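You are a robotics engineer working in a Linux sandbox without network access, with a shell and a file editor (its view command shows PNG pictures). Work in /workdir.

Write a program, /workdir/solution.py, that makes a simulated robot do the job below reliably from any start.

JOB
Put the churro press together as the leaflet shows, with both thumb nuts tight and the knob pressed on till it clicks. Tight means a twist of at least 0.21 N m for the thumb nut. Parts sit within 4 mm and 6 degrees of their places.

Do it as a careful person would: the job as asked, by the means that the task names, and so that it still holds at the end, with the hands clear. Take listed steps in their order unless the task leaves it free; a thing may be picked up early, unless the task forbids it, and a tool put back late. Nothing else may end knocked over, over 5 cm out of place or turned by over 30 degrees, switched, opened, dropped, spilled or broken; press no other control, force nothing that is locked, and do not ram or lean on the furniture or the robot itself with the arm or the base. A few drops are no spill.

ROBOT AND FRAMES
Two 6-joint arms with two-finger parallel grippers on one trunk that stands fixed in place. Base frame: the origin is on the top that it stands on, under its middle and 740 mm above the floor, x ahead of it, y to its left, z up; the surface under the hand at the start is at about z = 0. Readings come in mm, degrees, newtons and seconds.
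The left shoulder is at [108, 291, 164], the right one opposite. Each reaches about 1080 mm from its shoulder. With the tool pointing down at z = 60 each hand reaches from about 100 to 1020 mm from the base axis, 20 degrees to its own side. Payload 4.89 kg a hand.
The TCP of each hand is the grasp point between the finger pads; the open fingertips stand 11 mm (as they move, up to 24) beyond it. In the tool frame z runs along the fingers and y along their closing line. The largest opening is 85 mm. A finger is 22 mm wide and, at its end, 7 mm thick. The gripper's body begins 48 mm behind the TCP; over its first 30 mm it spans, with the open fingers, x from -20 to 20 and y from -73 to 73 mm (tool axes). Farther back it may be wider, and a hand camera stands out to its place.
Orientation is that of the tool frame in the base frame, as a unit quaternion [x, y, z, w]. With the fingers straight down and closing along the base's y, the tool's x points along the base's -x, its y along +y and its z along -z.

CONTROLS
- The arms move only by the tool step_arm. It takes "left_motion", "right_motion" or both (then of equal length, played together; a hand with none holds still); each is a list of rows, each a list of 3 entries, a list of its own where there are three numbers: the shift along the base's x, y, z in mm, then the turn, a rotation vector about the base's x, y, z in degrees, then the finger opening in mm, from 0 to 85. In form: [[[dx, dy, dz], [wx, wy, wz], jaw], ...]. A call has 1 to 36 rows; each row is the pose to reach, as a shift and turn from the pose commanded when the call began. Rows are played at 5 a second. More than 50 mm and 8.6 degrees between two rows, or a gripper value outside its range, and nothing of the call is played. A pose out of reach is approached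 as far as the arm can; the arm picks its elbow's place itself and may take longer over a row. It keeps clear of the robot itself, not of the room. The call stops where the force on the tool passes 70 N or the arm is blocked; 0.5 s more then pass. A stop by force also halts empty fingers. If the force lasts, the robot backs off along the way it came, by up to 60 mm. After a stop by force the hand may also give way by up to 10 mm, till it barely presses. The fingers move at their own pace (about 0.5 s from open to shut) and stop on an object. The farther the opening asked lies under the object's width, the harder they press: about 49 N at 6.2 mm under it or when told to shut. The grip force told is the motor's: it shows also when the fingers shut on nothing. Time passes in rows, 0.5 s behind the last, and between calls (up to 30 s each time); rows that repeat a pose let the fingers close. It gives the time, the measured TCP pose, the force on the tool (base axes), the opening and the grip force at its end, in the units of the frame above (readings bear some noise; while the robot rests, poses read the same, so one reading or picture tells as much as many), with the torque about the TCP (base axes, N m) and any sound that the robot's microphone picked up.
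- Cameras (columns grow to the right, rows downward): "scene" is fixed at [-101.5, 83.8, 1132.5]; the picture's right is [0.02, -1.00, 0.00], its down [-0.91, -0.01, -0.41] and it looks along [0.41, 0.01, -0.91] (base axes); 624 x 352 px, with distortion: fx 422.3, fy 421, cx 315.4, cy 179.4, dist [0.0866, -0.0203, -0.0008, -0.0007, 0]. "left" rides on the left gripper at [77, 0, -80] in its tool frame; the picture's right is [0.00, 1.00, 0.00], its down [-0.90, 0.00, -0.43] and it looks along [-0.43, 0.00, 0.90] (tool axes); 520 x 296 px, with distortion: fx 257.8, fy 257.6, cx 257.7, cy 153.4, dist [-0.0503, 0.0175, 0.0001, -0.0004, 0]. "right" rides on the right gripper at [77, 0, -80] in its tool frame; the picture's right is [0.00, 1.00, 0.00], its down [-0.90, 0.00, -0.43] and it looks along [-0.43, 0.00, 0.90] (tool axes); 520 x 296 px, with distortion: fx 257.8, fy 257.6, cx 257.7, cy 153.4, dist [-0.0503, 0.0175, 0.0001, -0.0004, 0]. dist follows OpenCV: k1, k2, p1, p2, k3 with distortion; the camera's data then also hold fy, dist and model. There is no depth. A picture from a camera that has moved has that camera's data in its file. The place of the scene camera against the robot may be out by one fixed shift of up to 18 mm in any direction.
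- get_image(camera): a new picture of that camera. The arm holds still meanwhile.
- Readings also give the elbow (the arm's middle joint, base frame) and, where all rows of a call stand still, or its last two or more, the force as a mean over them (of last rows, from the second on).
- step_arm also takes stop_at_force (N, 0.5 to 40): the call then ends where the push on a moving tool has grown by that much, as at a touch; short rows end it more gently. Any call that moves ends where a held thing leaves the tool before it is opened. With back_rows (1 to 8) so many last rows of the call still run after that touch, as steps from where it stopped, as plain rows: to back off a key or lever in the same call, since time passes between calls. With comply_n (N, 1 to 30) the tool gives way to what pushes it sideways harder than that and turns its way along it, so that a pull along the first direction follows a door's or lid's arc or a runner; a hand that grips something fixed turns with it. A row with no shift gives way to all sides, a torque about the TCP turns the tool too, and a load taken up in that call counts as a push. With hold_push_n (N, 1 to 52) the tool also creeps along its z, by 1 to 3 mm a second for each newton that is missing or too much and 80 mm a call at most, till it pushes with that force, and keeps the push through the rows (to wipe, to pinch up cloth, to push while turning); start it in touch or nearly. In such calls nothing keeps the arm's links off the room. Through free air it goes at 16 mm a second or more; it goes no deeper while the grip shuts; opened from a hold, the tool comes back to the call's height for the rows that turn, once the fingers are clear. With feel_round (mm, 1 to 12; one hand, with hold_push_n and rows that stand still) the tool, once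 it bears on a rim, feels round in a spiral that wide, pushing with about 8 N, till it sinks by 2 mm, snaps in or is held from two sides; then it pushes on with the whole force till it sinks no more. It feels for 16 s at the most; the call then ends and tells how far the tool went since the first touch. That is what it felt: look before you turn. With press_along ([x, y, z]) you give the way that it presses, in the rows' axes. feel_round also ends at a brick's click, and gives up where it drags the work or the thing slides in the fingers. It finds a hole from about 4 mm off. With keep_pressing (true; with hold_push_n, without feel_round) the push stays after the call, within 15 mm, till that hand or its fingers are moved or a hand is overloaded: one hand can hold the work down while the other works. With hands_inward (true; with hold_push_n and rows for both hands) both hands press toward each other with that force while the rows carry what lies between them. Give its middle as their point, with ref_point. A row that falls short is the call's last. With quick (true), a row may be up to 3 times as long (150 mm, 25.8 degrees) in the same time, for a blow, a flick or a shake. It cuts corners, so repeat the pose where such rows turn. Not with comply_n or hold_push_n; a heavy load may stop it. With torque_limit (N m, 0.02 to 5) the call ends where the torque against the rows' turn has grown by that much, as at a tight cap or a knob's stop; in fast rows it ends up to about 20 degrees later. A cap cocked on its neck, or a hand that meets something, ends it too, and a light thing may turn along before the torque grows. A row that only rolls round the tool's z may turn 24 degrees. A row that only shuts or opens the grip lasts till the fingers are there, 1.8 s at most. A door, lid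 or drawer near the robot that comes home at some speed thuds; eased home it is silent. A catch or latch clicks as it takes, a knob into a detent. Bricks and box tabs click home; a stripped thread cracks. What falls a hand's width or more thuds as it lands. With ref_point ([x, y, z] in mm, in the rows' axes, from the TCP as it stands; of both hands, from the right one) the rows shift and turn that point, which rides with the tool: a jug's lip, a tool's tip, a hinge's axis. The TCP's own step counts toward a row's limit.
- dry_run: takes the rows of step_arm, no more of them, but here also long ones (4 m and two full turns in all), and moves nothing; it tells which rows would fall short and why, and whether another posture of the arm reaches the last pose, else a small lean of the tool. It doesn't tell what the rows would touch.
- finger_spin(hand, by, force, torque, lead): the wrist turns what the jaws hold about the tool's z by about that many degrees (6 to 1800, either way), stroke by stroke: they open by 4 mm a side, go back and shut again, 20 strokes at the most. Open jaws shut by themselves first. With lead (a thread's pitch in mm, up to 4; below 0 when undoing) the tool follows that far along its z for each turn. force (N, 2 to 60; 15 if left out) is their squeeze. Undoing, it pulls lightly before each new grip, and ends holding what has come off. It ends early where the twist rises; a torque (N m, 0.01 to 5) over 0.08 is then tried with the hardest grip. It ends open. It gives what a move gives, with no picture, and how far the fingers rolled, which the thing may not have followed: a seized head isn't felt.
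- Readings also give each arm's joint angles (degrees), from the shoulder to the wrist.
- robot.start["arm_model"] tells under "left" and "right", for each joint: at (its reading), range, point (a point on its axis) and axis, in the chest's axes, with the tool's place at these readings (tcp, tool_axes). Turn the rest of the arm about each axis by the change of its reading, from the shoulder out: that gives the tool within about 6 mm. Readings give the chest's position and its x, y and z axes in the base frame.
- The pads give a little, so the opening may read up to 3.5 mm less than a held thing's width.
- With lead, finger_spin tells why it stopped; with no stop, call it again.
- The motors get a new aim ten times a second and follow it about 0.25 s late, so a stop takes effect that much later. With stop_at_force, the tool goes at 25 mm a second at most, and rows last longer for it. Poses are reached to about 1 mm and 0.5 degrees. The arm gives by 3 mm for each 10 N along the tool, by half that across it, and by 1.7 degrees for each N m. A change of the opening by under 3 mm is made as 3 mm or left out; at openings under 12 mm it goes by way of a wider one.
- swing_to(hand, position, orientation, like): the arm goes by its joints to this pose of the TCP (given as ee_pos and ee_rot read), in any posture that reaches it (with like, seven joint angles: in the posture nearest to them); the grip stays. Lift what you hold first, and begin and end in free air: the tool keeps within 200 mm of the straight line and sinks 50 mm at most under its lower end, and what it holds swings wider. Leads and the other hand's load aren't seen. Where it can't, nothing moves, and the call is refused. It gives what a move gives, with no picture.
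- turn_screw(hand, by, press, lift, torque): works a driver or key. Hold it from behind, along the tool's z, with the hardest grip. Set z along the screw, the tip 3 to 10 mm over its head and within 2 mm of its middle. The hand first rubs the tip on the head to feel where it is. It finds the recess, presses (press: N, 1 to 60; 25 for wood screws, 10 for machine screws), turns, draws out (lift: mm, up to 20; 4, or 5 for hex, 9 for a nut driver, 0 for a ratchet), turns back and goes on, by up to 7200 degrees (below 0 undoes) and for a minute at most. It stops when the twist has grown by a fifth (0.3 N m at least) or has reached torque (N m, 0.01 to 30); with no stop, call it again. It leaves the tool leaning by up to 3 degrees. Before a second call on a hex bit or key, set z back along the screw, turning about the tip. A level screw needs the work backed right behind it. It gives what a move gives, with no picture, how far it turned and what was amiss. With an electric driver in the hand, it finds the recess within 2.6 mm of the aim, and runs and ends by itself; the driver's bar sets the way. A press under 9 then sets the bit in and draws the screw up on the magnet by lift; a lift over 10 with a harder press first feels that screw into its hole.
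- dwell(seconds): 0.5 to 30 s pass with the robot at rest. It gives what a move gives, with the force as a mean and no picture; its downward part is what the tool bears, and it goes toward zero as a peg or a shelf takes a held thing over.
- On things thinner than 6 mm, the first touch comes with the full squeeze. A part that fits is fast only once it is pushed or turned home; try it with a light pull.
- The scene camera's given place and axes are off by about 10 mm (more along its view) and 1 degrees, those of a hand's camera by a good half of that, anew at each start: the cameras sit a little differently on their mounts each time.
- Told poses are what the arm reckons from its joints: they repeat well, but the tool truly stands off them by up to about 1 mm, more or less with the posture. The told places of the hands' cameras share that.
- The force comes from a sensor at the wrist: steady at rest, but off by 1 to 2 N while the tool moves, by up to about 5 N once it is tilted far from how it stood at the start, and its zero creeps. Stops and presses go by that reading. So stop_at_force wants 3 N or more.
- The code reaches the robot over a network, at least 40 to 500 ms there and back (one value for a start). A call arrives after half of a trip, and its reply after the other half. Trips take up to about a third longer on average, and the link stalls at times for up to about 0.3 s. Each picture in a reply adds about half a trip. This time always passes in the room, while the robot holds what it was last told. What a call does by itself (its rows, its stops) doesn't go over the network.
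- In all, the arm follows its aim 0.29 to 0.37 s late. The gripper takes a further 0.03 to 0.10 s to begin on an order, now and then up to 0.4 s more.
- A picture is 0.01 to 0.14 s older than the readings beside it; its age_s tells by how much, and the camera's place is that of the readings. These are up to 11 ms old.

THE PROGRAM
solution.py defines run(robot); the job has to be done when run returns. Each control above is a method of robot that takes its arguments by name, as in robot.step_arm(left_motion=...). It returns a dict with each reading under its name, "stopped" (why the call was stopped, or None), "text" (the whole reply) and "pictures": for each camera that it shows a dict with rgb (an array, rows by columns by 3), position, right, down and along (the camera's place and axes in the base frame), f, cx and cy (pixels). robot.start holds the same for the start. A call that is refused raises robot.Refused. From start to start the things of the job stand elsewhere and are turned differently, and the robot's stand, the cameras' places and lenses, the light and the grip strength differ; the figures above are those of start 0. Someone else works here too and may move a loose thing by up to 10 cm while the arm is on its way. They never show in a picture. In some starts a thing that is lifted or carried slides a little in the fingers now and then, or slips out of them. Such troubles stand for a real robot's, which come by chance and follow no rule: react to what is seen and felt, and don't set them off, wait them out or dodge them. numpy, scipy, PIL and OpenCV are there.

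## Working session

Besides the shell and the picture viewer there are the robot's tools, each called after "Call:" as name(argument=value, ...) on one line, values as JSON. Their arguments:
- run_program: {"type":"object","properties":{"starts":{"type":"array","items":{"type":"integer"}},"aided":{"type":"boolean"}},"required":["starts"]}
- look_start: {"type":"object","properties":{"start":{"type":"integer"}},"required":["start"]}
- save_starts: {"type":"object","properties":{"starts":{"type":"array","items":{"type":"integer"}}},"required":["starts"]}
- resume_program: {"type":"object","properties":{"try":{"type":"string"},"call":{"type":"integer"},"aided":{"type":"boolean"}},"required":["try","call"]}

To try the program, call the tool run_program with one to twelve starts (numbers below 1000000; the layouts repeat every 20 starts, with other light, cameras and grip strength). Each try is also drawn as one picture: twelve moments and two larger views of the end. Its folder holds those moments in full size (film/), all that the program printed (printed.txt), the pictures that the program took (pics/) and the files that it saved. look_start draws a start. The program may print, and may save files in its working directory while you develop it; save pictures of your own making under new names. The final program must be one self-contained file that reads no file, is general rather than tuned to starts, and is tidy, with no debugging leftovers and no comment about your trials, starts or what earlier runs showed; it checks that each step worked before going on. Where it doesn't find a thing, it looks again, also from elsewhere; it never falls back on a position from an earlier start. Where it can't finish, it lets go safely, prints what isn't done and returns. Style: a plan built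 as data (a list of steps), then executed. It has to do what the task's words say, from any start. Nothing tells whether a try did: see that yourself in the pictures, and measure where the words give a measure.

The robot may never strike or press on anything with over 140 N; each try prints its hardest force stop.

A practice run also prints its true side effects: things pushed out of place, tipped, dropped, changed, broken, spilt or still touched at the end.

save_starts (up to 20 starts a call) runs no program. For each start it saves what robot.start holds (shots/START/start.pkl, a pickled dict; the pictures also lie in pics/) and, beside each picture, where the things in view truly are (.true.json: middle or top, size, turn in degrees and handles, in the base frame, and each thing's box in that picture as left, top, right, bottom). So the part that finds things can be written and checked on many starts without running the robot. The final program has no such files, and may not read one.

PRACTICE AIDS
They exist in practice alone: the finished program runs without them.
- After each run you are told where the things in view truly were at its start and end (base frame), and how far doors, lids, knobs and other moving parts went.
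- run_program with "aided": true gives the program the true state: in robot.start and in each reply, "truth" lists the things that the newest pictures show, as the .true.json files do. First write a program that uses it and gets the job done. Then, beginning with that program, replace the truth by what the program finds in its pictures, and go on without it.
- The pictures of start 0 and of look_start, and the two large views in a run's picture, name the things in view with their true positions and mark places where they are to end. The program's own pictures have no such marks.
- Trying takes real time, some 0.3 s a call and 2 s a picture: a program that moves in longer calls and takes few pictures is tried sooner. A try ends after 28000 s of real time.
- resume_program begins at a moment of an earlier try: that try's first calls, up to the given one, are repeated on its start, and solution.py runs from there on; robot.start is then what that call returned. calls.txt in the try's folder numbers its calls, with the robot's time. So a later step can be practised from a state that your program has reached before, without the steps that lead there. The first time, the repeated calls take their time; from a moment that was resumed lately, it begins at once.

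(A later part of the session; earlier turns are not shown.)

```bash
    # ------------------------------------------------------------ planning

    def column_gap(self, arm, spot, hand_balls, ignoring):
        """The least clearance on the way straight down to the spot."""
        gaps = [self.clearance(arm, spot, hand_balls, ignoring)]
        for rise in (20, 45, 75, 110, 150):
            if gaps[-1] > 0 and arm.links(raised(spot, rise)) is not None:
                gaps.append(self.clearance(arm, raised(spot, rise), hand_balls, ignoring))
        return min(gaps)

    def seats(self, step, arm, slant, ignoring):
        """The ways for the arm to set the part onto the press, as (the part's pose, the hand's spots)."""
        ignoring, found = [*ignoring, *(thing for thing in self.things if thing.fixed)], []
        for turn in step.turns:
            goal = step.frame(self.stand.frame, step.catches[-1], turn)
            spot = arm.spot_for(goal @ step.kind.hold(slant))
            spots = [spot + (0, 0, 0, swing, 0, 0) for swing in spread(step.swing, 25)]
            gap = min(self.column_gap(arm, spot, gripper_balls(step.kind.width + 12), ignoring) for spot in spots)
            if gap > 4:
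                found.append((abs(arm.polar(spot)[3]) / 20 - min(gap, 30), goal, [raised(spot, step.hover - goal[2, 3]), *spots]))
        return [way[1:] for way in sorted(found, key=lambda way: way[0])]

    def free_places(self, thing, arm, slant, ignoring):
        """The ways for the arm to stand the thing on a free place of the table, in the same form."""
        here = (arm.spot if arm.load else thing.frame[:3, 3])[:2]
        points = moved(self.stand.frame, grid(spread(320, 40), spread(200, 40), [8]))
        solids = [*self.solids([thing]), *self.room]
        free = np.min([shape.gaps(moved(inv(frame), points)) for shape, frame in solids], axis=0) - thing.kind.radius
        from_arms = cdist(points[:, :2], [each.base[:2] for each in self.arms])
        good = ((free > 40) & (from_arms.min(1) > 290) & (from_arms.max(1) < 780) & (points[:, 0] > 120)
                & (norm(points - self.stand.frame[:3, 3], axis=1) > 165))
        cost = norm(points[:, :2] - here, axis=1) - 4 * np.minimum(free, 80)
        for point in points[good][np.argsort(cost[good])]:
            for yaw in (0, 60, -60, 120, -120):
                goal = upright(*point[:2], 0, arm.heading(pose(point)) + yaw)
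                spot = arm.spot_for(goal @ thing.kind.hold(slant))
                if self.column_gap(arm, spot, gripper_balls(wide_jaw(thing.kind)), [thing, *ignoring]) > 15:
                    yield goal, [raised(spot, 30), spot]
                    break

    def look_spot(self, arm, grasp, kind):
        spot = at_height(grasp, max(LOOK_HEIGHT, kind.height + 70))
        while arm.links(spot) is None:
            spot = raised(spot, -5)
        return spot

    def plan(self, thing, slants, destinations, ignoring=()):
        """The best errand that takes the thing to one of the destinations, or None."""
        kind, options = thing.kind, []
        opened = gripper_balls(wide_jaw(kind))
        for arm, slant, turn in product(self.arms, slants, range(0, 360, 15 if kind.round else 180)):
            errand = Errand(arm, turn, slant, None, None)
            grasp = errand.grasp(thing)
            if abs(grasp[5]) < 5 and abs(grasp[4]) < 52:
                gap = self.column_gap(arm, grasp, opened, [thing, *ignoring])
                _, reach, _, yaw, _, roll = arm.polar(grasp)
                repeats = sum((thing, arm) == tried[:2] and 1 + (abs(wrapped(grasp[3] - tried[2])) < 40) for tried in self.failed)
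                cost = (abs(slant) + abs(roll) + abs(yaw) / 30 + abs(reach - 420) / 40 + 6 * (arm.stand is None)
                        + 6 * repeats - min(gap, 25))
                if gap > 1.5:
                    options.append((cost, errand, grasp))
        tries = dict.fromkeys(product(self.arms, slants), 0)
        for _, errand, grasp in sorted(options, key=lambda option: option[0]):
            arm, grip = errand.arm, inv(kind.hold(errand.slant))
            tries[arm, errand.slant] += 1
            if tries[arm, errand.slant] > 8:
                continue
            approach = self.route(arm, arm.spot, self.look_spot(arm, grasp, kind), opened, ignoring)
            for errand.goal, spots in islice(destinations(arm, errand.slant, [thing, *ignoring]), 4) if approach else ():
                carry = self.route(arm, raised(grasp, 35), spots[0], laden_balls(kind, grip), [thing, *ignoring])
                if carry:
                    errand.parking = self.parking(arm, approach + through([approach[-1], grasp, *carry, *spots]), opened)
                    if errand.parking is not None:
                        return errand
        return None

    def plan_aside(self, thing):
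        return self.plan(thing, (0, 25, -25, 45, -45, 60, -60), partial(self.free_places, thing))

    # ------------------------------------------------------------ taking and putting down

    def lose(self, thing, near):
        thing.frame, thing.last_seen, thing.fixed = None, np.array(near[:3]), False

    def sight(self, arm, thing, doubt):
        """Looks whether the thing is still at its place, and refines that."""
        view, solids = self.look(arm), self.solids([thing])
        match = recognise([view], thing.kind, thing.frame, solids, doubt)
        if match.merit < 0.38:
            self.lose(thing, thing.frame[:3, 3])
            raise Setback(f"the {thing.kind.name} is not where it was")
        thing.frame = match.frame
        return view, match

    def check_lean(self, thing, view, match):
        """A part that leans on another has to be taken differently."""
        about = pose(moved(thing.frame, (0, 0, thing.kind.face[1])))
        leaning = refine([view], thing.kind, thing.frame, (1.4, 1.4, 3, 19, 19, 0), self.solids([thing]), about)
        if lean_of(thing.frame) < 1 and lean_of(leaning.frame) > 8 and leaning.merit > match.merit + 0.06:
            thing.frame = upright(*leaning.frame[:3, 3], bearing(leaning.frame[:, 2])) @ pose(turn=(0, lean_of(leaning.frame), 0))
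            raise Setback(f"the {thing.kind.name} leans")

    def pick(self, thing, errand):
        arm, kind = errand.arm, thing.kind
        self.other(arm).play(errand.parking)
        arm.set_jaw(wide_jaw(kind))
        grasp = errand.grasp(thing)
        self.failed.append((thing, arm, grasp[3]))
        self.travel(arm, self.look_spot(arm, grasp, kind), [grasp])
        self.sight(arm, thing, 9)
        for rise in (kind.height - kind.grip + 10, 0):
            spot = raised(errand.grasp(thing), rise)
            arm.play(through([arm.spot, at_height(spot, arm.spot[2])]))
            if arm.feel_to(spot):
                self.lose(thing, spot)
                raise Setback(f"the hand touched something on its way down to the {kind.name}")
            view, match = self.sight(arm, thing, 4.5)
            if rise and kind is NOZZLE:
                self.check_lean(thing, view, match)
        arm.play(through([arm.spot, errand.grasp(thing)]))
        arm.set_jaw(firm_jaw(kind))
        self.lose(thing, arm.spot)
        if abs(arm.width() - kind.width) > 3:
            raise Setback(f"the fingers missed the {kind.name}")
        arm.load, arm.grip = thing, inv(kind.hold(errand.slant))
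        if arm.feel_to(raised(arm.spot, 35), force=15):
            raise Setback(f"the {kind.name} is stuck")
        self.check_grip(arm)
        self.failed.pop()

    def check_grip(self, arm):
        """Measures how the part sits in the fingers."""
        view, kind = self.look(arm), arm.load.kind
        hand = view.tool @ FLIP
        about = hand @ pose((0, 0, 10 - fingertip(kind.width)))
        match, tipped = (refine([view], kind, hand @ arm.grip, doubt, self.solids(), about) for doubt in
                         ((6, 0.5, 12, 0, 0, 0), (6, 0.5, 12, 0.7, 12, 0 if kind.round else 0.7)))
        if tipped.merit > match.merit + (0.04 if kind.height < 50 else 0):
            match = tipped
        if match.merit < 0.3:
            raise Setback(f"the {kind.name} sits badly in the fingers")
        arm.grip = inv(hand) @ match.frame
        return view

    def let_go(self, arm, frame, fixed=False):
        thing, arm.load = arm.load, None
        thing.frame, thing.fixed = frame, fixed
        arm.set_jaw(thing.kind.width + 12)
        self.back_off(arm)

    def put_down(self, arm, goal):
        """Stands the held thing on the table."""
        self.travel(arm, raised(arm.spot_for(goal @ inv(arm.grip)), 30))
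        with suppress(Setback):
            self.check_grip(arm)
        spot = arm.spot_for(goal @ inv(arm.grip))
        if not arm.play(through([arm.spot, raised(spot, 8)], 5) + through([raised(spot, 8), raised(spot, -8)], 1.5), stop_at_force=5):
            raise Setback("the table was not felt")
        self.let_go(arm, goal)

    def put_aside(self, thing, errand):
        self.pick(thing, errand)
        self.put_down(errand.arm, errand.goal)

    def fetch(self, step):
        """Gets the step's part into a hand that can set it onto the press; returns the errand."""
        for _ in range(4):
            loose = [thing for thing in self.parts if thing.kind is step.kind and not thing.fixed]
            if all(thing.frame is None for thing in loose):
                self.search(loose[:1], loose[0].last_seen)
            found = [thing for thing in loose if thing.frame is not None]
            if not found:
                raise GiveUp(f"the {step.kind.name} is nowhere to be seen")
            thing, seats = found[0], partial(self.seats, step)
            errand = self.plan(thing, (0,), seats)
            if errand and errand.arm.stand is None:
                self.calibrate_closely(errand.arm)
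            elif errand:
                self.pick(thing, errand)
                return errand
            else:
                in_the_way = [other for other in self.parts if other.kind.height > 50 and other is not thing
                              and other.frame is not None and not other.fixed and self.plan(thing, (0,), seats, [other])]
                for other in [*in_the_way, thing]:
                    errand = self.plan_aside(other)
                    if errand:
                        self.put_aside(other, errand)
                        break
                else:
                    raise Setback(f"neither hand can get at the {step.kind.name}")
        raise Setback(f"the {step.kind.name} is still out of reach")

    # ------------------------------------------------------------ setting parts onto the press

    def align(self, arm, step, turn):
        """Measures the part and the stand in one picture; returns the stand's pose."""
        view = self.check_grip(arm)
        blockers = [*self.solids([self.stand]), (step.kind, view.tool @ FLIP @ arm.grip)]
        seen = refine([view], STAND, arm.stand, (1, 1, 0.3, 0, 0, 0.5), blockers).frame
        stand = upright(*(seen + arm.stand)[:3, 3] / 2, bearing((seen + arm.stand)[:, 0]))
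        if lean_of(arm.grip) > 7:
            raise Setback(f"the {step.kind.name} has tipped in the fingers")
        return stand

    def insert(self, arm, step, turn):
        """Lowers the held part by feel till it bears where it should; returns the stand's pose as it was met."""
        self.travel(arm, arm.spot_for(step.frame(arm.stand, step.hover, turn) @ inv(arm.grip)))
        for nudge in ((0, 0), (0, 0), (0.8, 0), (-0.8, 0), (0, 0.8), (0, -0.8)):
            stand = self.align(arm, step, turn) @ upright(*nudge)
            hover = arm.spot_for(step.frame(stand, step.hover, turn) @ inv(arm.grip))
            arm.play(through([arm.spot, hover]))
            heights = [step.hover]
            while heights[-1] > step.catches[-1] - 4:
                heights.append(heights[-1] - (1 if abs(np.subtract(step.catches, heights[-1] - 2)).min() < 7 else 5))
            touched = arm.play([raised(hover, z - step.hover) for z in heights[1:]], stop_at_force=5)
            if touched and abs((arm.measured() @ arm.grip)[2, 3] - step.catches[-1]) < 3:
                return stand
            if arm.feel_to(hover, force=15):
                break
        raise Setback(f"the {step.kind.name} does not go in")

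    def screw_down(self, arm, step, stand, turn):
        """Runs the nut down its stud stroke by stroke, then tightens it by the twist that the wrist feels."""
        def spot(z, swing):
            return arm.spot_for(step.frame(stand, z, turn + swing) @ inv(arm.grip))

        def regrip(z, jaw):
            arm.set_jaw(NUT.width + 9)
            arm.grip = inv(NUT.hold())
            start = spot(z, step.swing)
            arm.play([arm.spot + (start - arm.spot) * (0, 0, 0, k / 5, 0, 0) for k in range(1, 6)] + [start])
            zero = arm.read("wrist_torque")[2]
            arm.set_jaw(jaw)
            return zero

        nut, z = arm.load, (arm.measured() @ arm.grip)[2, 3] - 1
        arm.play([spot(z, swing) for swing in np.linspace(0, step.swing, 8)])
        arm.load = None
        for stroke in range(30):
            if abs(arm.width() - NUT.width) > 3:
                raise Setback("the thumb nut fell off its stud")
            if arm.play([spot(z, swing) for swing in np.linspace(step.swing, -step.swing, 15)], torque_limit=0.1) and stroke > 12:
                break
            z = max(step.seat, z - 0.35)
            regrip(z, NUT.width - 4.5)
        arm.load = None
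        for _ in range(3):
            zero, firm = regrip(step.seat, firm_jaw(NUT)), 0
            for swing in np.arange(step.swing, -step.swing, -3):
                arm.play([spot(step.seat, swing - 3)])
                firm += arm.read("wrist_torque")[2] - zero > 0.3
                if firm == 2:
                    arm.load = nut
                    return
        raise Setback("the thumb nut does not get tight")

    def press_on(self, arm, step, stand, turn):
        """Pushes the knob down, harder and harder, till it clicks."""
        start, clicked = arm.spot, False
        for depth in np.arange(4, 44, 2):
            arm.play([raised(start, -depth)])
            clicked = "heard" in arm.reading
            if clicked or arm.read("contact_force")[2] > 55:
                break
        arm.play([raised(start, -depth - 2)])
        arm.play(through([arm.spot, at_height(start, arm.measured()[2, 3])]))
        if not clicked:
            raise Setback("the knob did not click")

    def attempt(self, step):
        errand = self.fetch(step)
        arm, thing = errand.arm, errand.arm.load
        turn = bearing(errand.goal[:, 0]) - bearing(self.stand.frame[:, 0])
        stand = self.insert(arm, step, turn)
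        if step.fasten:
            step.fasten(self, arm, step, stand, turn)
        self.let_go(arm, step.frame(self.stand.frame, step.seat), fixed=True)
        match = refine([self.look(arm)], step.kind, step.frame(arm.stand, step.seat), (1.4, 1.4, 1.4, 0, 0, 0), self.solids([thing]))
        if match.merit < 0.3:
            self.lose(thing, thing.frame[:3, 3])
            raise Setback(f"the {step.kind.name} is not to be seen in its place")

    def free_hands(self):
        """After a setback: puts down what is held, and raises the hands."""
        for arm in self.arms:
            if arm.load and abs(arm.width() - arm.load.kind.width) > 4:
                self.lose(arm.load, arm.spot)
                arm.load = None
            if arm.load:
                self.back_off(arm)
                slant = arm.spot_for(inv(arm.grip))[4]
                for goal, _ in islice(self.free_places(arm.load, arm, slant, ()), 1):
                    self.put_down(arm, goal)
            elif arm.spot[2] < LOOK_HEIGHT or self.clearance(arm, arm.spot, arm.balls()) < 12:
                arm.set_jaw(min(85, arm.width() + 12))
                self.back_off(arm)

    def carry_out(self, step):
        for _ in range(10):
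            try:
                self.free_hands()
                return self.attempt(step)
            except (Setback, self.robot.Refused) as trouble:
                print(f"{step.words}: {trouble}")
        raise GiveUp("too many attempts failed")

    def withdraw(self):
        for arm in self.arms:
            with suppress(Setback, self.robot.Refused):
                self.free_hands()
                here = arm.polar(arm.spot)
                self.travel(arm, arm.cartesian(np.r_[here[0], 260, 440, here[3], 0, 0]))


BETWEEN_POSTS, ALONG_POSTS, ANY_WAY = (35, 145, 215, 325), (0, 180), tuple(range(0, 360, 45))
PLAN = [
    Step("nozzle into the cup, cone down", NOZZLE, 0, 80, (69.7,), 56, BETWEEN_POSTS),
    Step("barrel onto the nozzle", BARREL, 0, 94, (86, 79), 79, BETWEEN_POSTS),
    Step("plunger into the barrel", PLUNGER, 0, 187, (179, 79), 79, ANY_WAY),
    Step("yoke over the rod and the studs", YOKE, 0, 252, (244, 200, 179), 179, ALONG_POSTS),
    Step("first thumb nut tight", NUT, POSTS[0], 210, (199,), 191, ALONG_POSTS, Job.screw_down, 50),
    Step("second thumb nut tight", NUT, POSTS[1], 210, (199,), 191, ALONG_POSTS, Job.screw_down, 50),
    Step("knob pressed onto the rod", KNOB, 0, 254, (244, 232), 230, ANY_WAY, Job.press_on),
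]


def run(robot):
    job, to_do = Job(robot), list(PLAN)
    try:
        job.survey()
        while to_do:
            job.carry_out(to_do[0])
            print("Done:", to_do.pop(0).words)
    except (GiveUp, Setback, robot.Refused) as trouble:
        print(f"Stopping: {trouble}. Not done: " + "; ".join(step.words for step in to_do))
    job.withdraw()
EOF
sed -i 's/from functools import cache/from functools import cache, partial/' src/10_shapes.py
python -c "from load import *"; wc -l all.py
```

```text
1367 all.py
```

```bash
cd /workdir/dev; ls; ls src; cat src/00*.py src/10_shapes.py
```

```text
__pycache__
all.py
ba0.py
corr0.pkl
data.py
dims.py
dims2.py
dims3.py
dims4.py
dry.pkl
ex1.py
ex2.py
ex3.py
ex4.py
ex5.py
exlib.py
lib0.py
lib1.py
load.py
mont.py
rect.py
src
src_v0
state0.pkl
t1.py
t2.py
t3.py
t4.py
t5.py
t6.py
t7.py
t8.py
t9.py
10_shapes.py
20_vision.py
25_overlay.py
30_arms.py
40_cell.py
50_job.py
"""Assembles the table churro press: nozzle, barrel, plunger, yoke, two thumb nuts and the knob.

The hand cameras find everything by fitting the known outlines of the parts to the edges in their
pictures. Lengths are in mm, angles in degrees, and poses are 4 x 4 matrices in the base frame.
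"""
from contextlib import suppress
from dataclasses import dataclass, field
from functools import cache, partial
from itertools import islice, product

import cv2
import numpy as np
from scipy.optimize import least_squares
from scipy.spatial.distance import cdist
from scipy.spatial.transform import Rotation

inv = np.linalg.inv
norm = np.linalg.norm


class Setback(Exception):
    """A step went wrong in a way that another attempt may mend."""


class GiveUp(Exception):
    """The job cannot safely go on."""


# ---------------------------------------------------------------- geometry

def pose(at=(0, 0, 0), turn=(0, 0, 0)):
    """The pose with this origin and this rotation vector."""
    result = np.eye(4)
    result[:3, :3] = cv2.Rodrigues(np.radians(np.array(turn, float)))[0]
    result[:3, 3] = at
    return result


def upright(x, y, z=0.0, yaw=0.0):
    return pose((x, y, z), (0, 0, yaw))


def moved(frame, points):
    return np.asarray(points, float) @ frame[:3, :3].T + frame[:3, 3]


def unit(vectors):
    return vectors / np.maximum(norm(vectors, axis=-1, keepdims=True), 1e-9)


def bearing(vector):
    return np.degrees(np.arctan2(vector[1], vector[0]))


def wrapped(angle, period=360):
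    return (angle + period / 2) % period - period / 2


def lean_of(frame):
    """The angle between a pose's z axis and the vertical."""
    return np.degrees(np.arccos(np.clip(frame[2, 2], -1, 1)))


def grid(*axes):
    return np.stack(np.meshgrid(*axes, indexing="ij"), -1).reshape(-1, len(axes))


def spread(reach, step):
    return np.arange(-(reach // step), reach // step + 1) * step


# ---------------------------------------------------------------- shapes

@dataclass(eq=False)
class Shape:
    """The edges by which a thing shows in a picture, and the solids that hide what lies behind it."""
    lines: list = field(default_factory=list)   # straight edges: (from, to)
    rims: list = field(default_factory=list)    # level circles: (x, y, radius, z)
    walls: list = field(default_factory=list)   # cylinders seen by their sides: (x, y, radius, z0, z1)
    dome: np.ndarray = None                     # profile of a convex round body: rows of (radius, z)
    boxes: list = field(default_factory=list)   # (low corner, high corner)
    tubes: list = field(default_factory=list)   # (x, y, outer radius, inner radius, z0, z1)
    balls: np.ndarray = None                    # rows of (x, y, z, radius)

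    def outline(self, eye, step):
        """Points and tangents, about a step apart, of the edges that can be seen from the eye."""
        lines, points, tangents = list(self.lines), [], []
        for x, y, radius, z0, z1 in self.walls:
            towards = np.arctan2(eye[1] - y, eye[0] - x)
            aside = np.arccos(min(1.0, radius / np.hypot(eye[0] - x, eye[1] - y)))
            for angle in (towards - aside, towards + aside):
                foot = (x + radius * np.cos(angle), y + radius * np.sin(angle))
                lines.append(((*foot, z0), (*foot, z1)))
        for start, end in lines:
            run = np.subtract(end, start)
            count = int(max(3, norm(run) / step / 1.5))
            points.append(start + np.outer((np.arange(count) + 1) / (count + 1), run))
            tangents.append(np.tile(unit(run), (count, 1)))
        for x, y, radius, z in self.rims:
            cos, sin = self.circle(radius, step)
            points.append(np.c_[x + radius * cos, y + radius * sin, z + 0 * cos])
            tangents.append(np.c_[-sin, cos, 0 * cos])
        if self.dome is not None:
            radius = self.dome[:, 0].max()
            sight = eye - (0, 0, self.dome[:, 1].mean())
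            across = unit(np.cross(sight, (1e-3, 0, 1)))
            cos, sin = self.circle(radius, step)
            normals = (np.outer(cos, across) + np.outer(sin, np.cross(unit(sight), across))
                       + sight * radius / (sight @ sight))
            farthest = self.dome[(np.c_[norm(normals[:, :2], axis=1), normals[:, 2]] @ self.dome.T).argmax(1)]
            points.append(np.c_[unit(normals[:, :2]) * farthest[:, :1], farthest[:, 1]])
            tangents.append(unit(np.cross(normals, sight)))
        points, tangents = np.vstack(points), np.vstack(tangents)
        shown = ~self.hides(points, eye)
        return points[shown], tangents[shown]

    @staticmethod
    def circle(radius, step):
        angles = np.linspace(0, 2 * np.pi, int(max(10, 2 * np.pi * radius / step)), endpoint=False)
        return np.cos(angles), np.sin(angles)

    def hides(self, points, eye, margin=-0.3):
        """Which points lie behind the solids, these being grown by the margin."""
        rays = eye - points
        rays = np.where(abs(rays) < 1e-6, 1e-6, rays)
        hidden = np.zeros(len(points), bool)

        def slab(low, high, axes):
            a = (np.subtract(low, margin) - points[:, axes]) / rays[:, axes]
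            b = (np.add(high, margin) - points[:, axes]) / rays[:, axes]
            return np.minimum(a, b).max(1).clip(0), np.maximum(a, b).min(1).clip(None, 1)

        def disc(x, y, radius):
            offset = points[:, :2] - (x, y)
            a, b = (rays[:, :2] ** 2).sum(1), (offset * rays[:, :2]).sum(1)
            half = np.sqrt((b * b - a * ((offset ** 2).sum(1) - radius ** 2)).clip(0))
            return (-b - half) / a, (-b + half) / a

        for low, high in self.boxes:
            enter, leave = slab(low, high, [0, 1, 2])
            hidden |= enter < leave
        for x, y, outer, inner, z0, z1 in self.tubes:
            (enter, leave), (near, far) = slab([z0], [z1], [2]), disc(x, y, outer + margin)
            enter, leave = np.maximum(enter, near), np.minimum(leave, far)
            near, far = disc(x, y, max(0, inner - margin) if inner else 0)
            hidden |= (enter < leave) & ((enter < near) | (leave > far))
        if self.balls is not None:
            centres = self.balls[:, :3] - eye
            along = (-unit(rays) @ centres.T).clip(0, norm(rays, axis=1)[:, None])
            square = along * (along + 2 * unit(rays) @ centres.T) + (centres ** 2).sum(1)
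            hidden |= (square < (self.balls[:, 3] + margin) ** 2).any(1)
        return hidden

    def gaps(self, points):
        """The distance of each point from the solids."""
        beyond = [np.maximum(low - points, points - high) for low, high in self.boxes]
        for x, y, outer, _, z0, z1 in self.tubes:
            beyond.append(np.c_[np.hypot(points[:, 0] - x, points[:, 1] - y) - outer,
                                np.maximum(z0 - points[:, 2], points[:, 2] - z1)])
        if self.balls is not None:
            beyond.append((cdist(points, self.balls[:, :3]) - self.balls[:, 3]).min(1, keepdims=True))
        return np.min([norm(b.clip(0), axis=1) + b.max(1).clip(None, 0) for b in beyond], axis=0)


def rectangle(half_x, half_y, z):
    corners = [(half_x, half_y, z), (-half_x, half_y, z), (-half_x, -half_y, z), (half_x, -half_y, z)]
    return list(zip(corners, corners[1:] + corners[:1]))


def knob_profile():
    angles = np.linspace(0, np.pi / 2, 24)
    under = np.c_[16.9 + 2 * np.cos(angles), 17.4 - 2 * np.sin(angles)]
    over = np.c_[18.9 * np.cos(angles) ** 0.8, 25 + 9 * np.sin(angles) ** 0.8]
    return np.vstack([under, over])


@dataclass(eq=False)
class Kind(Shape):
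    """A sort of loose thing; its frame has the origin at its foot and z up as it stands on the table."""
    name: str = ""
    radius: float = 0       # of the footprint
    height: float = 0
    face: tuple = None      # (radius, z) of a circle on which its colour shows
    tint: tuple = None      # bounds of log ratios to the table's colour: green, red to green, blue to green
    width: float = 0        # between the jaws
    grip: float = 0         # the fingertips' height over the foot
    round: bool = True

    def hold(self, slant=0.0):
        """The pose of a hand that holds the thing, slanted about the jaws' closing line, in the thing's frame."""
        bite = min((self.height - self.grip) / 2, 15)
        return pose((0, 0, self.grip + bite), (0, -slant, 0)) @ pose((0, 0, fingertip(self.width) - bite))

    def middle(self, frame):
        return moved(frame, (0, 0, self.height / 2))


POSTS = (-52, 52)           # along the stand's x
BRASS = ((-0.4, -0.25, -1), (0.7, 0.25, -0.05))

STAND = Shape(
    lines=rectangle(80.1, 58, 3) + rectangle(65.9, 34.8, 68) + rectangle(65.9, 34.8, 58.5),
    rims=[(0, 0, 32, 85.5), (0, 0, 26.1, 85.5), (0, 0, 26.1, 68), (0, 0, 16.6, 68)]
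    + [(x, 0, 7.5, 177.8) for x in POSTS],
    walls=[(x, 0, 7.5, 72, 177) for x in POSTS] + [(x, 0, 3.9, 180, 197) for x in POSTS],
    boxes=[((-80, -58, 0), (80, 58, 3)), ((-66, -35, 58.5), (66, 35, 68))],
    tubes=[(0, 0, 32, 26.1, 67, 85.5)] + [(x, 0, 7.5, 0, 0, 177.8) for x in POSTS]
    + [(x, 0, 4, 0, 177, 200) for x in POSTS])
LEAFLET = Shape(
    lines=[((-210, 97, 1), (210, 97, 1))] + [((x, 97, 1), (x, 0, 264)) for x in (-210, 210)],
    boxes=[((-210, -97 + k * 9.6, 0), (210, 97 - k * 9.6, 26.5 * (k + 1))) for k in range(10)])
NOZZLE = Kind(
    name="nozzle", radius=25, height=23, face=(17, 23), tint=BRASS, width=50, grip=17,
    rims=[(0, 0, 25, 23), (0, 0, 25, 15)], tubes=[(0, 0, 25, 0, 15, 23), (0, 0, 12, 0, 0, 16)])
BARREL = Kind(
    name="barrel", radius=25, height=100, face=(12, 90), tint=((-2, -0.25, -0.15), (0, 0.25, 0.35)), width=50, grip=70,
    rims=[(0, 0, 25.3, 97.5), (0, 0, 22.2, 97.5), (0, 0, 25.3, 0)], walls=[(0, 0, 25.3, 0, 97)],
    tubes=[(0, 0, 25.3, 22.2, 0, 97.5)])
PLUNGER = Kind(
    name="plunger", radius=21, height=165, face=(14, 17), tint=((0, -0.3, 0.05), (1.2, 0.05, 0.4)), width=10, grip=130,
    rims=[(0, 0, 21.3, 17), (0, 0, 21.3, 0.5), (0, 0, 4.8, 162.5)], walls=[(0, 0, 4.8, 17, 162)],
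    tubes=[(0, 0, 21.3, 0, 0.5, 17), (0, 0, 4.8, 0, 16, 162.5)])
YOKE = Kind(
    name="yoke", radius=68, height=12, face=(11, 12), tint=((-2, 0.25, -0.3), (0.5, 2, 0.3)), width=32, grip=2.5,
    round=False, lines=rectangle(67.7, 15.9, 12) + rectangle(67.7, 15.9, 0),
    rims=[(0, 0, 5.8, 12)] + [(x, 0, 4.6, 12) for x in POSTS], boxes=[((-67.7, -15.9, 0), (67.7, 15.9, 12))])
NUT = Kind(
    name="thumb nut", radius=15, height=15, face=(10, 14), tint=BRASS, width=29.6, grip=4,
    rims=[(0, 0, 14.85, 14.2), (0, 0, 14.85, 3.5), (0, 0, 4.1, 14.2)], tubes=[(0, 0, 14.85, 0, 3.5, 14.2)])
KNOB = Kind(
    name="knob", radius=19, height=34, face=(12, 28), tint=((-3, -0.25, -0.05), (-0.3, 0.15, 0.4)), width=38, grip=14,
    rims=[(0, 0, 10.8, 0)], walls=[(0, 0, 10.8, 0, 15)], dome=knob_profile(),
    tubes=[(0, 0, 10.8, 0, 0, 17), (0, 0, 17, 0, 17, 27)])
RING = Kind(
    name="wooden ring", radius=36, height=20, face=(26, 20), tint=((-1, 0.1, -0.3), (0.1, 0.5, 0.1)),
    rims=[(0, 0, 36, 20), (0, 0, 17, 20), (0, 0, 36, 0)], tubes=[(0, 0, 36, 17, 0, 20)])


def fingertip(jaw):
    """How far the fingertips stand beyond the TCP at this opening."""
    return np.sqrt(57.15 ** 2 - (jaw / 2 - 5.2) ** 2) - 32.4


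def fingers(jaw):
    """The gripper's fingers in the tool frame."""
    edges = (((11, 1, -1.6), (11, 6.7, -1.6)), ((11, 1.7, -36), (11, 6.7, -36)), ((9, 0.15, 1), (-9, 0.15, 1)),
             ((11, 6.7, -5), (11, 6.7, -33)), ((11, 1.65, -5), (11, 1.65, -33)), ((-11, 0.15, -5), (-11, 0.15, -33)))
    blocks = (((-11, 0.2, -36), (11, 6.7, -1.6)), ((-8, 0.2, -80), (8, 14, -11)), ((-18, -12, -80), (18, 34, -41)))
    shape = Shape()
    for side in (-1, 1):
        shape.lines += list((np.array(edges) + (0, jaw / 2, fingertip(jaw))) * (1, side, 1))
        shape.boxes += list(np.sort((np.array(blocks) + (0, jaw / 2, fingertip(jaw))) * (1, side, 1), axis=1))
    return shapecat: 'src/00*.py': No such file or directory
```

```bash
cd /workdir/dev; cat src/20_vision.py src/25_overlay.py
```

```text
# ---------------------------------------------------------------- pictures and edge fitting

def camera_mount(depth):
    return pose((77, 0, depth), (0, -25.47, 0)) @ pose(turn=(0, 0, 90))


MOUNTS = {"left": camera_mount(-79.6), "right": camera_mount(-78.2)}


def edge_field(image, blur, where=True):
    """Per pixel, the direction across the edge as a complex number of twice its angle, up to 1 in size."""
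    dx, dy = (cv2.Sobel(image, cv2.CV_32F, *order, scale=1 / 8) for order in ((1, 0), (0, 1)))
    add = np.ones((1, 3), np.float32)
    xx, xy, yy = (cv2.GaussianBlur(cv2.transform(product, add), (0, 0), blur) for product in (dx * dx, dx * dy, dy * dy))
    floor = 3 * np.median((xx + yy)[where].ravel()[::7]) + (0.04 * cv2.blur(cv2.transform(image, add / 3), (9, 9))) ** 2
    return (xx - yy + 2j * xy) / (xx + yy + floor + 1e-9)


class View:
    """A picture of a hand camera, with what is known of the moment when it was taken."""

    def __init__(self, picture, hand, jaw, mount_errors, robot_shape):
        self.hand, self.mount_errors = hand, mount_errors
        self.image = cv2.GaussianBlur(picture["rgb"].astype(np.float32) / 255, (0, 0), 0.6)
        self.size = np.array(self.image.shape[1::-1])
        self.focal = np.array([picture["f"], picture.get("fy", picture["f"])])
        self.centre = np.array([picture["cx"], picture["cy"]])
        self.radial = picture.get("dist", (0, 0))[:2]
        self.told = pose(picture["position"])
        self.told[:3, :3] = np.array([picture["right"], picture["down"], picture["along"]]).T
        self.tool = self.told @ inv(MOUNTS[hand])
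        self.jaw = jaw
        self.hand_shape = fingers(jaw)
        self.in_the_way = [(self.hand_shape, self.tool), (robot_shape, np.eye(4))]
        self.fields = {}

    def camera(self, error=None):
        """The camera's true pose, given the error of its mount as a shift and a turn."""
        error = self.mount_errors[self.hand] if error is None else error
        return self.told @ pose(error[:3], error[3:6])

    def distortion(self, flat):
        square = np.minimum((flat ** 2).sum(-1, keepdims=True), 3)
        return 1 + square * (self.radial[0] + square * self.radial[1])

    def pixels(self, points):
        """Projects points given in the camera's frame."""
        flat = points[..., :2] / np.maximum(points[..., 2:], 1)
        return flat * self.distortion(flat) * self.focal + self.centre

    def on_level(self, pixels, z):
        """Where the rays through these pixels meet the level plane at this height."""
        flat = seen = (pixels - self.centre) / self.focal
        for _ in range(4):
            flat = seen / self.distortion(flat)
        camera = self.camera()
        rays = np.c_[flat, np.ones(len(flat))] @ camera[:3, :3].T
        return camera[:2, 3] + rays[:, :2] * (z - camera[2, 3]) / np.minimum(rays[:, 2:], -1e-3)

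    def within(self, pixels):
        return ((pixels > 3) & (pixels < self.size - 4)).all(-1)

    def unhidden(self, points, blockers, margin=1.0):
        """Which points of the base frame are in the picture, and behind none of the (shape, pose) pairs."""
        camera = self.camera()
        shown = self.within(self.pixels(moved(inv(camera), points)))
        for shape, frame in blockers:
            back = inv(frame)
            shown &= ~shape.hides(moved(back, points), moved(back, camera[:3, 3]), margin)
        return shown

    def clear_sight(self, blockers):
        """A picture that is 1 where the table's level is in plain view and 0 elsewhere."""
        pixels = grid(np.arange(2, self.size[1], 4), np.arange(2, self.size[0], 4))[:, ::-1]
        points = np.c_[self.on_level(pixels, 10), np.full(len(pixels), 10)]
        shown = self.unhidden(points, [*blockers, *self.in_the_way]).reshape(-1, (self.size[0] + 1) // 4)
        return cv2.resize(cv2.erode(shown.astype(np.float32), None), self.size)

    def outline(self, shape, frame, blockers=(), spacing=3.0):
        """The visible edge points and tangents of a shape at a pose, in the shape's frame."""
        eye = moved(inv(frame), self.camera()[:3, 3])
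        points, tangents = shape.outline(eye, spacing * norm(eye - (0, 0, 30)) / self.focal[0])
        if shape is not self.hand_shape:
            blockers = [*blockers, *self.in_the_way]
        shown = self.unhidden(moved(frame, points), blockers)
        return points[shown], tangents[shown]

    def trace(self, points, tangents):
        """The pixels and pixel normals of edge points given in the camera's frame."""
        pixels = self.pixels(points)
        return pixels, unit(self.pixels(points + 0.3 * tangents) - pixels)[..., ::-1] * (1, -1)

    @staticmethod
    def sample(image, pixels):
        return cv2.remap(image, pixels.astype(np.float32), None, cv2.INTER_LINEAR)

    def support(self, points, tangents, blur=0.7):
        """How clearly, up to 1, an edge runs through each point; these are in the camera's frame."""
        pixels, normals = self.trace(points, tangents)
        columns, rows = np.moveaxis(np.rint(pixels).clip(0, self.size - 1).astype(int), -1, 0)
        if blur not in self.fields:
            self.fields[blur] = edge_field(self.image, blur)
        return (self.fields[blur][rows, columns] * (normals @ (1, -1j)) ** 2).real * self.within(pixels)

    def nearest_edges(self, pixels, normals, reach):
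        """The offset along each normal of the likeliest edge within reach, and its weight up to 1."""
        steps = spread(reach + 1.5, 0.25)
        across = pixels[:, None] + normals[:, None] * steps[:, None]
        along = (normals[:, ::-1] * (1, -1))[:, None]
        profile = sum(self.sample(self.image, across + k * along) for k in (-1, 0, 1)) / 3
        slope = norm(profile[:, 4:] - profile[:, :-4], axis=2)
        before, here, after, steps = slope[:, :-4], slope[:, 2:-2], slope[:, 4:], steps[4:-4]
        peaks = (here >= slope[:, 1:-3]) & (here > slope[:, 3:-1])
        merit = peaks * here * np.exp(-0.5 * (steps / reach) ** 2)
        best = np.arange(len(pixels)), merit.argmax(1)
        shift = 0.25 * (before - after)[best] / np.minimum((before - 2 * here + after)[best], -1e-6)
        level = 0.12 * profile.mean((1, 2)) + 0.02
        return steps[best[1]] + shift.clip(-0.25, 0.25), (merit[best] > 0) * (here[best] / level).clip(0, 1) ** 1.5


@dataclass
class Target:
    """A shape to be matched in a view; its pose, and perhaps the mount's error, follow from the unknowns."""
    view: View
    shape: Shape
    place: callable
    blockers: list = field(default_factory=list)
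    mount_error: callable = lambda unknowns: None

    def to_camera(self, unknowns):
        return inv(self.view.camera(self.mount_error(unknowns))) @ self.place(unknowns)

    def outline(self, unknowns, spacing=3.0):
        return self.view.outline(self.shape, self.place(unknowns), self.blockers, spacing)


def best_guess(targets, guesses, blur, spacing=5.0):
    """The guess whose outlines lie best on edges; the outlines are those of the middle guess."""
    score = np.zeros(len(guesses))
    for target in targets:
        points, tangents = target.outline(guesses[len(guesses) // 2], spacing)
        for first in range(0, len(guesses) if len(points) else 0, 2000):
            frames = np.array([target.to_camera(guess) for guess in guesses[first:first + 2000]])
            turns = frames[:, :3, :3].transpose(0, 2, 1)
            score[first:first + 2000] += target.view.support(
                points @ turns + frames[:, None, :3, 3], tangents @ turns, blur).sum(1)
    return guesses[score.argmax()]


def fit_edges(targets, start, doubt, reaches=(3, 2, 1.5), expected=None):
    """Refines the unknowns till the outlines lie on the edges; doubt is how far each may be from the expected."""
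    unknowns = np.array(start, float)
    expected = unknowns if expected is None else expected
    for reach in reaches:
        matches = []
        for target in targets:
            points, tangents = target.outline(unknowns)
            if len(points):
                frame = target.to_camera(unknowns)
                pixels, normals = target.view.trace(moved(frame, points), tangents @ frame[:3, :3].T)
                offsets, weights = target.view.nearest_edges(pixels, normals, reach)
                matches.append((target, points, pixels + normals * offsets[:, None], normals, weights))

        def misfit(values):
            gaps = [(((target.view.pixels(moved(target.to_camera(values), points)) - edges) * normals).sum(1), weights)
                    for target, points, edges, normals, weights in matches]
            softened = [weights * np.sign(gap) * np.sqrt(np.log1p((gap / (0.2 * reach)) ** 2)) for gap, weights in gaps]
            return np.concatenate([*softened, 2 * (values - expected) / doubt])

        unknowns = least_squares(misfit, unknowns, max_nfev=10, xtol=1e-5).x
    return unknowns


def clarity(targets, unknowns):
    """The mean edge support of the outlines, up to 1, and the number of points behind it."""
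    found = []
    for target in targets:
        points, tangents = target.outline(unknowns)
        frame = target.to_camera(unknowns)
        found.extend(target.view.support(moved(frame, points), tangents @ frame[:3, :3].T))
    return (np.mean(found) if found else 0.0), len(found)


@dataclass
class Match:
    frame: np.ndarray
    merit: float    # up to 1: how well the pictures bear the pose out
    count: int      # of the edge points in view


def refine(views, shape, frame, doubt, blockers=(), about=None):
    """Fits a shape's pose, which may be off by the doubts along and round the axes of the frame `about`."""
    about = pose(frame[:3, 3]) if about is None else about
    free, inner = np.eye(6)[np.nonzero(doubt)], inv(about) @ frame

    def place(unknowns):
        return about @ pose(*np.split(unknowns @ free, 2)) @ inner

    targets = [Target(view, shape, place, blockers) for view in views]
    guesses = grid(*(spread(reach, 1.5) for reach in free @ doubt))
    unknowns = fit_edges(targets, best_guess(targets, guesses, 1.2), free @ doubt, (2.5, 2, 1.5), np.zeros(len(free)))
    return Match(place(unknowns), *clarity(targets, unknowns))


def calibrate_roughly(views):
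    """Finds the shift of a hand camera on its mount from where the fingers show."""
    errors, hand = views[0].mount_errors, views[0].hand
    targets = [Target(view, view.hand_shape, lambda u, view=view: view.tool, mount_error=lambda u: np.r_[u, 0, 0, 0])
               for view in views]
    shift = best_guess(targets, grid(spread(18, 1.5), spread(18, 1.5), spread(30, 3)), 2.0, spacing=3)
    errors[hand] = np.r_[shift, 0, 0, 0]
    errors[hand] = np.r_[fit_edges(targets, shift, 10.0, (4, 3, 2)), 0, 0, 0]


def calibrate(views, stand, blockers=()):
    """Fits a hand camera's mount error and the stand's pose to views of the stand and of the fingers."""
    error = views[0].mount_errors[views[0].hand]
    on_fingers = [Target(view, view.hand_shape, lambda u, view=view: view.tool, mount_error=lambda u: u[:6])
                  for view in views]
    on_stand = [Target(view, STAND, lambda u: upright(*u[6:]), blockers, lambda u: u[:6]) for view in views]
    tcp = inv(MOUNTS[views[0].hand])[:3, 3]
    turns = grid(spread(1.6, 0.4), spread(1.6, 0.4), [0])
    swings = np.c_[np.cross(tcp, np.radians(turns)), turns, np.zeros((len(turns), 4))]
    shifts = grid(*[[0]] * 6, spread(10, 2.5), spread(10, 2.5), [0], [0])
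    guesses = np.r_[error, stand[:2, 3], 0, bearing(stand[:, 0])] + (swings[:, None] + shifts).reshape(-1, 10)
    unknowns = best_guess(on_stand, guesses, 1.2, spacing=9)
    unknowns = best_guess(on_stand, unknowns + grid(*[[0]] * 6, spread(2, 1), spread(2, 1), [0], spread(4, 1)), 1.0)
    doubt = np.array([15, 15, 20, 1.5, 1.5, 1.5, 50, 50, 0.5, 20])
    for reaches in ((3, 2.5, 2), (1.5, 1.5)):
        expected = unknowns * (0, 0, 0, 0, 0, 0, 1, 1, 0, 1)
        unknowns = fit_edges(on_fingers + on_stand, unknowns, doubt, reaches, expected)
    (merit, count), (finger_merit, _) = clarity(on_stand, unknowns), clarity(on_fingers, unknowns)
    return unknowns[:6], Match(upright(*unknowns[6:]), min(merit, finger_merit), count)


class Overlay:
    """Views laid over each other on level planes, on which only the edges at that height agree."""
    CELL, COARSE = 2.0, 8

    def __init__(self, views, blockers, blur):
        self.views, self.blur, self.layers = views, blur, {}
        self.sights = [view.clear_sight(blockers) for view in views]
        axes = [np.arange(*span, self.CELL * self.COARSE) for span in ((-270, 780), (-800, 800))]
        self.nodes = grid(*axes).reshape(len(axes[0]), len(axes[1]), 2)
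        self.corner = self.nodes[0, 0] - self.CELL * (self.COARSE - 1) / 2

    def finer(self, values):
        return cv2.resize(values.astype(np.float32), None, fx=self.COARSE, fy=self.COARSE)

    def layer(self, z):
        if z not in self.layers:
            edges, weights = np.zeros_like(self.finer(self.nodes[..., 0]), np.complex64), 0.15
            for view, sight in zip(self.views, self.sights):
                local = moved(inv(view.camera()), np.insert(self.nodes, 2, z, axis=2))
                pixels = self.finer(view.pixels(local).clip(-500, 1000))
                nearness = (view.camera()[2, 3] - z) / norm(local, axis=2)
                weight = view.sample(sight, pixels) * self.finer(nearness ** 2)
                if (weight > 0.1).sum() > 500:
                    edges += weight * edge_field(view.sample(view.image, pixels), self.blur, weight > 0.1)
                    weights = weights + weight
            self.layers[z] = edges / weights
        return self.layers[z]

    def peaks(self, shape, yaws, count, rest=np.eye(4), apart=20):
        """The likeliest poses of a shape that rests on the table."""
        points, tangents = shape.outline(moved(inv(rest), (1, 1, 5000)), self.CELL / 2)
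        points, tangents = moved(rest, points), tangents @ rest[:3, :3].T
        flat = abs(tangents[:, 2]) < 0.5
        points, tangents = points[flat], tangents[flat]
        half, scores = int(norm(points[:, :2], axis=1).max() / self.CELL) + 2, []
        levels = np.round(points[:, 2] / 4) * 4
        for yaw in yaws:
            turn, score = upright(0, 0, 0, yaw), 0
            cells = np.rint(moved(turn, points)[:, :2] / self.CELL).astype(int) + half
            across = (moved(turn, tangents)[:, :2] @ (1, 1j)) ** 2 / len(points)
            for z in np.unique(levels):
                kernel = np.zeros((2 * half + 1, 2 * half + 1), np.complex64)
                np.add.at(kernel, tuple(cells[levels == z].T), across[levels == z])
                score = score + (cv2.filter2D(self.layer(z).real.copy(), -1, kernel.real.copy(), borderType=0)
                                 - cv2.filter2D(self.layer(z).imag.copy(), -1, kernel.imag.copy(), borderType=0))
            scores.append(score)
        best, turned = np.max(scores, axis=0), np.argmax(scores, axis=0)
        cells = np.argwhere((best == cv2.dilate(best, np.ones((apart + 1, apart + 1)))) & (best > 0.15))
        cells = cells[np.argsort(-best[tuple(cells.T)])[:count]]
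        return [upright(*(self.corner + self.CELL * cell), 0, yaws[turned[tuple(cell)]]) @ rest for cell in cells]


def off_colour(views, kind, frame, blockers):
    """How far the colour of a thing at this pose, set against the table round it, lies outside its kind's."""
    circle = np.c_[(*Shape.circle(10, 2.5), np.zeros(25))]
    face = moved(frame, circle * kind.face[0] + (0, 0, kind.face[1]))
    table = circle * (kind.radius + 14) + face.mean(0) * (1, 1, 0)
    ratios = []
    for view in views:
        shown = [points[view.unhidden(points, [*blockers, *view.in_the_way])] for points in (face, table)]
        if min(map(len, shown)) > 6:
            inside, outside = (np.median(view.sample(view.image, view.pixels(moved(inv(view.camera()), [points])))[0], 0)
                               for points in shown)
            red, green, blue = np.log((inside + 0.02) / (outside + 0.02))
            ratios.append((green, red - green, blue - green))
    tint = np.median(ratios, axis=0) if ratios else kind.tint[0]
    return abs(tint - np.clip(tint, *kind.tint)).sum()


def recognise(views, kind, frame, blockers, doubt):
    """Matches a thing that rests on the table at about this pose, by its outline and its colour."""
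    about = pose(moved(frame, (0, 0, kind.face[1])))
    turn = 0 if kind.round and lean_of(frame) < 1 else 5
    match = refine(views, kind, frame, (doubt, doubt, 0, 0, 0, turn), blockers, about)
    match.merit -= 0.6 * off_colour(views, kind, match.frame, blockers)
    return match


def find_leaflet(views, overlay, stand):
    """Finds the leaflet by the foot of its front page, then by the side edges that rise from that."""
    sides, blockers, best, found = Shape(lines=LEAFLET.lines[1:]), [(STAND, stand)], 15, None
    for foot in overlay.peaks(LEAFLET, bearing(stand[:, 0]) + spread(21, 1.5), 20, pose((0, -97, 0)), apart=60):
        for frame in (foot, foot @ upright(0, 194, 0, 180)):
            on_sides, on_all = ([Target(view, shape, lambda u: frame @ upright(u[0], u[1], 0, u[2]), blockers)
                                 for view in views] for shape in (sides, LEAFLET))
            unknowns = best_guess(on_sides, grid(spread(180, 3), [0], spread(1, 1)), 1.5, spacing=9)
            unknowns = fit_edges(on_all, unknowns, np.array([10, 10, 3]), (3, 2))
            score = np.prod(clarity(on_sides, unknowns)) * clarity(on_all, unknowns)[0] ** 2
            if score > best:
                best, found = score, on_all[0].place(unknowns)
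    return found
```

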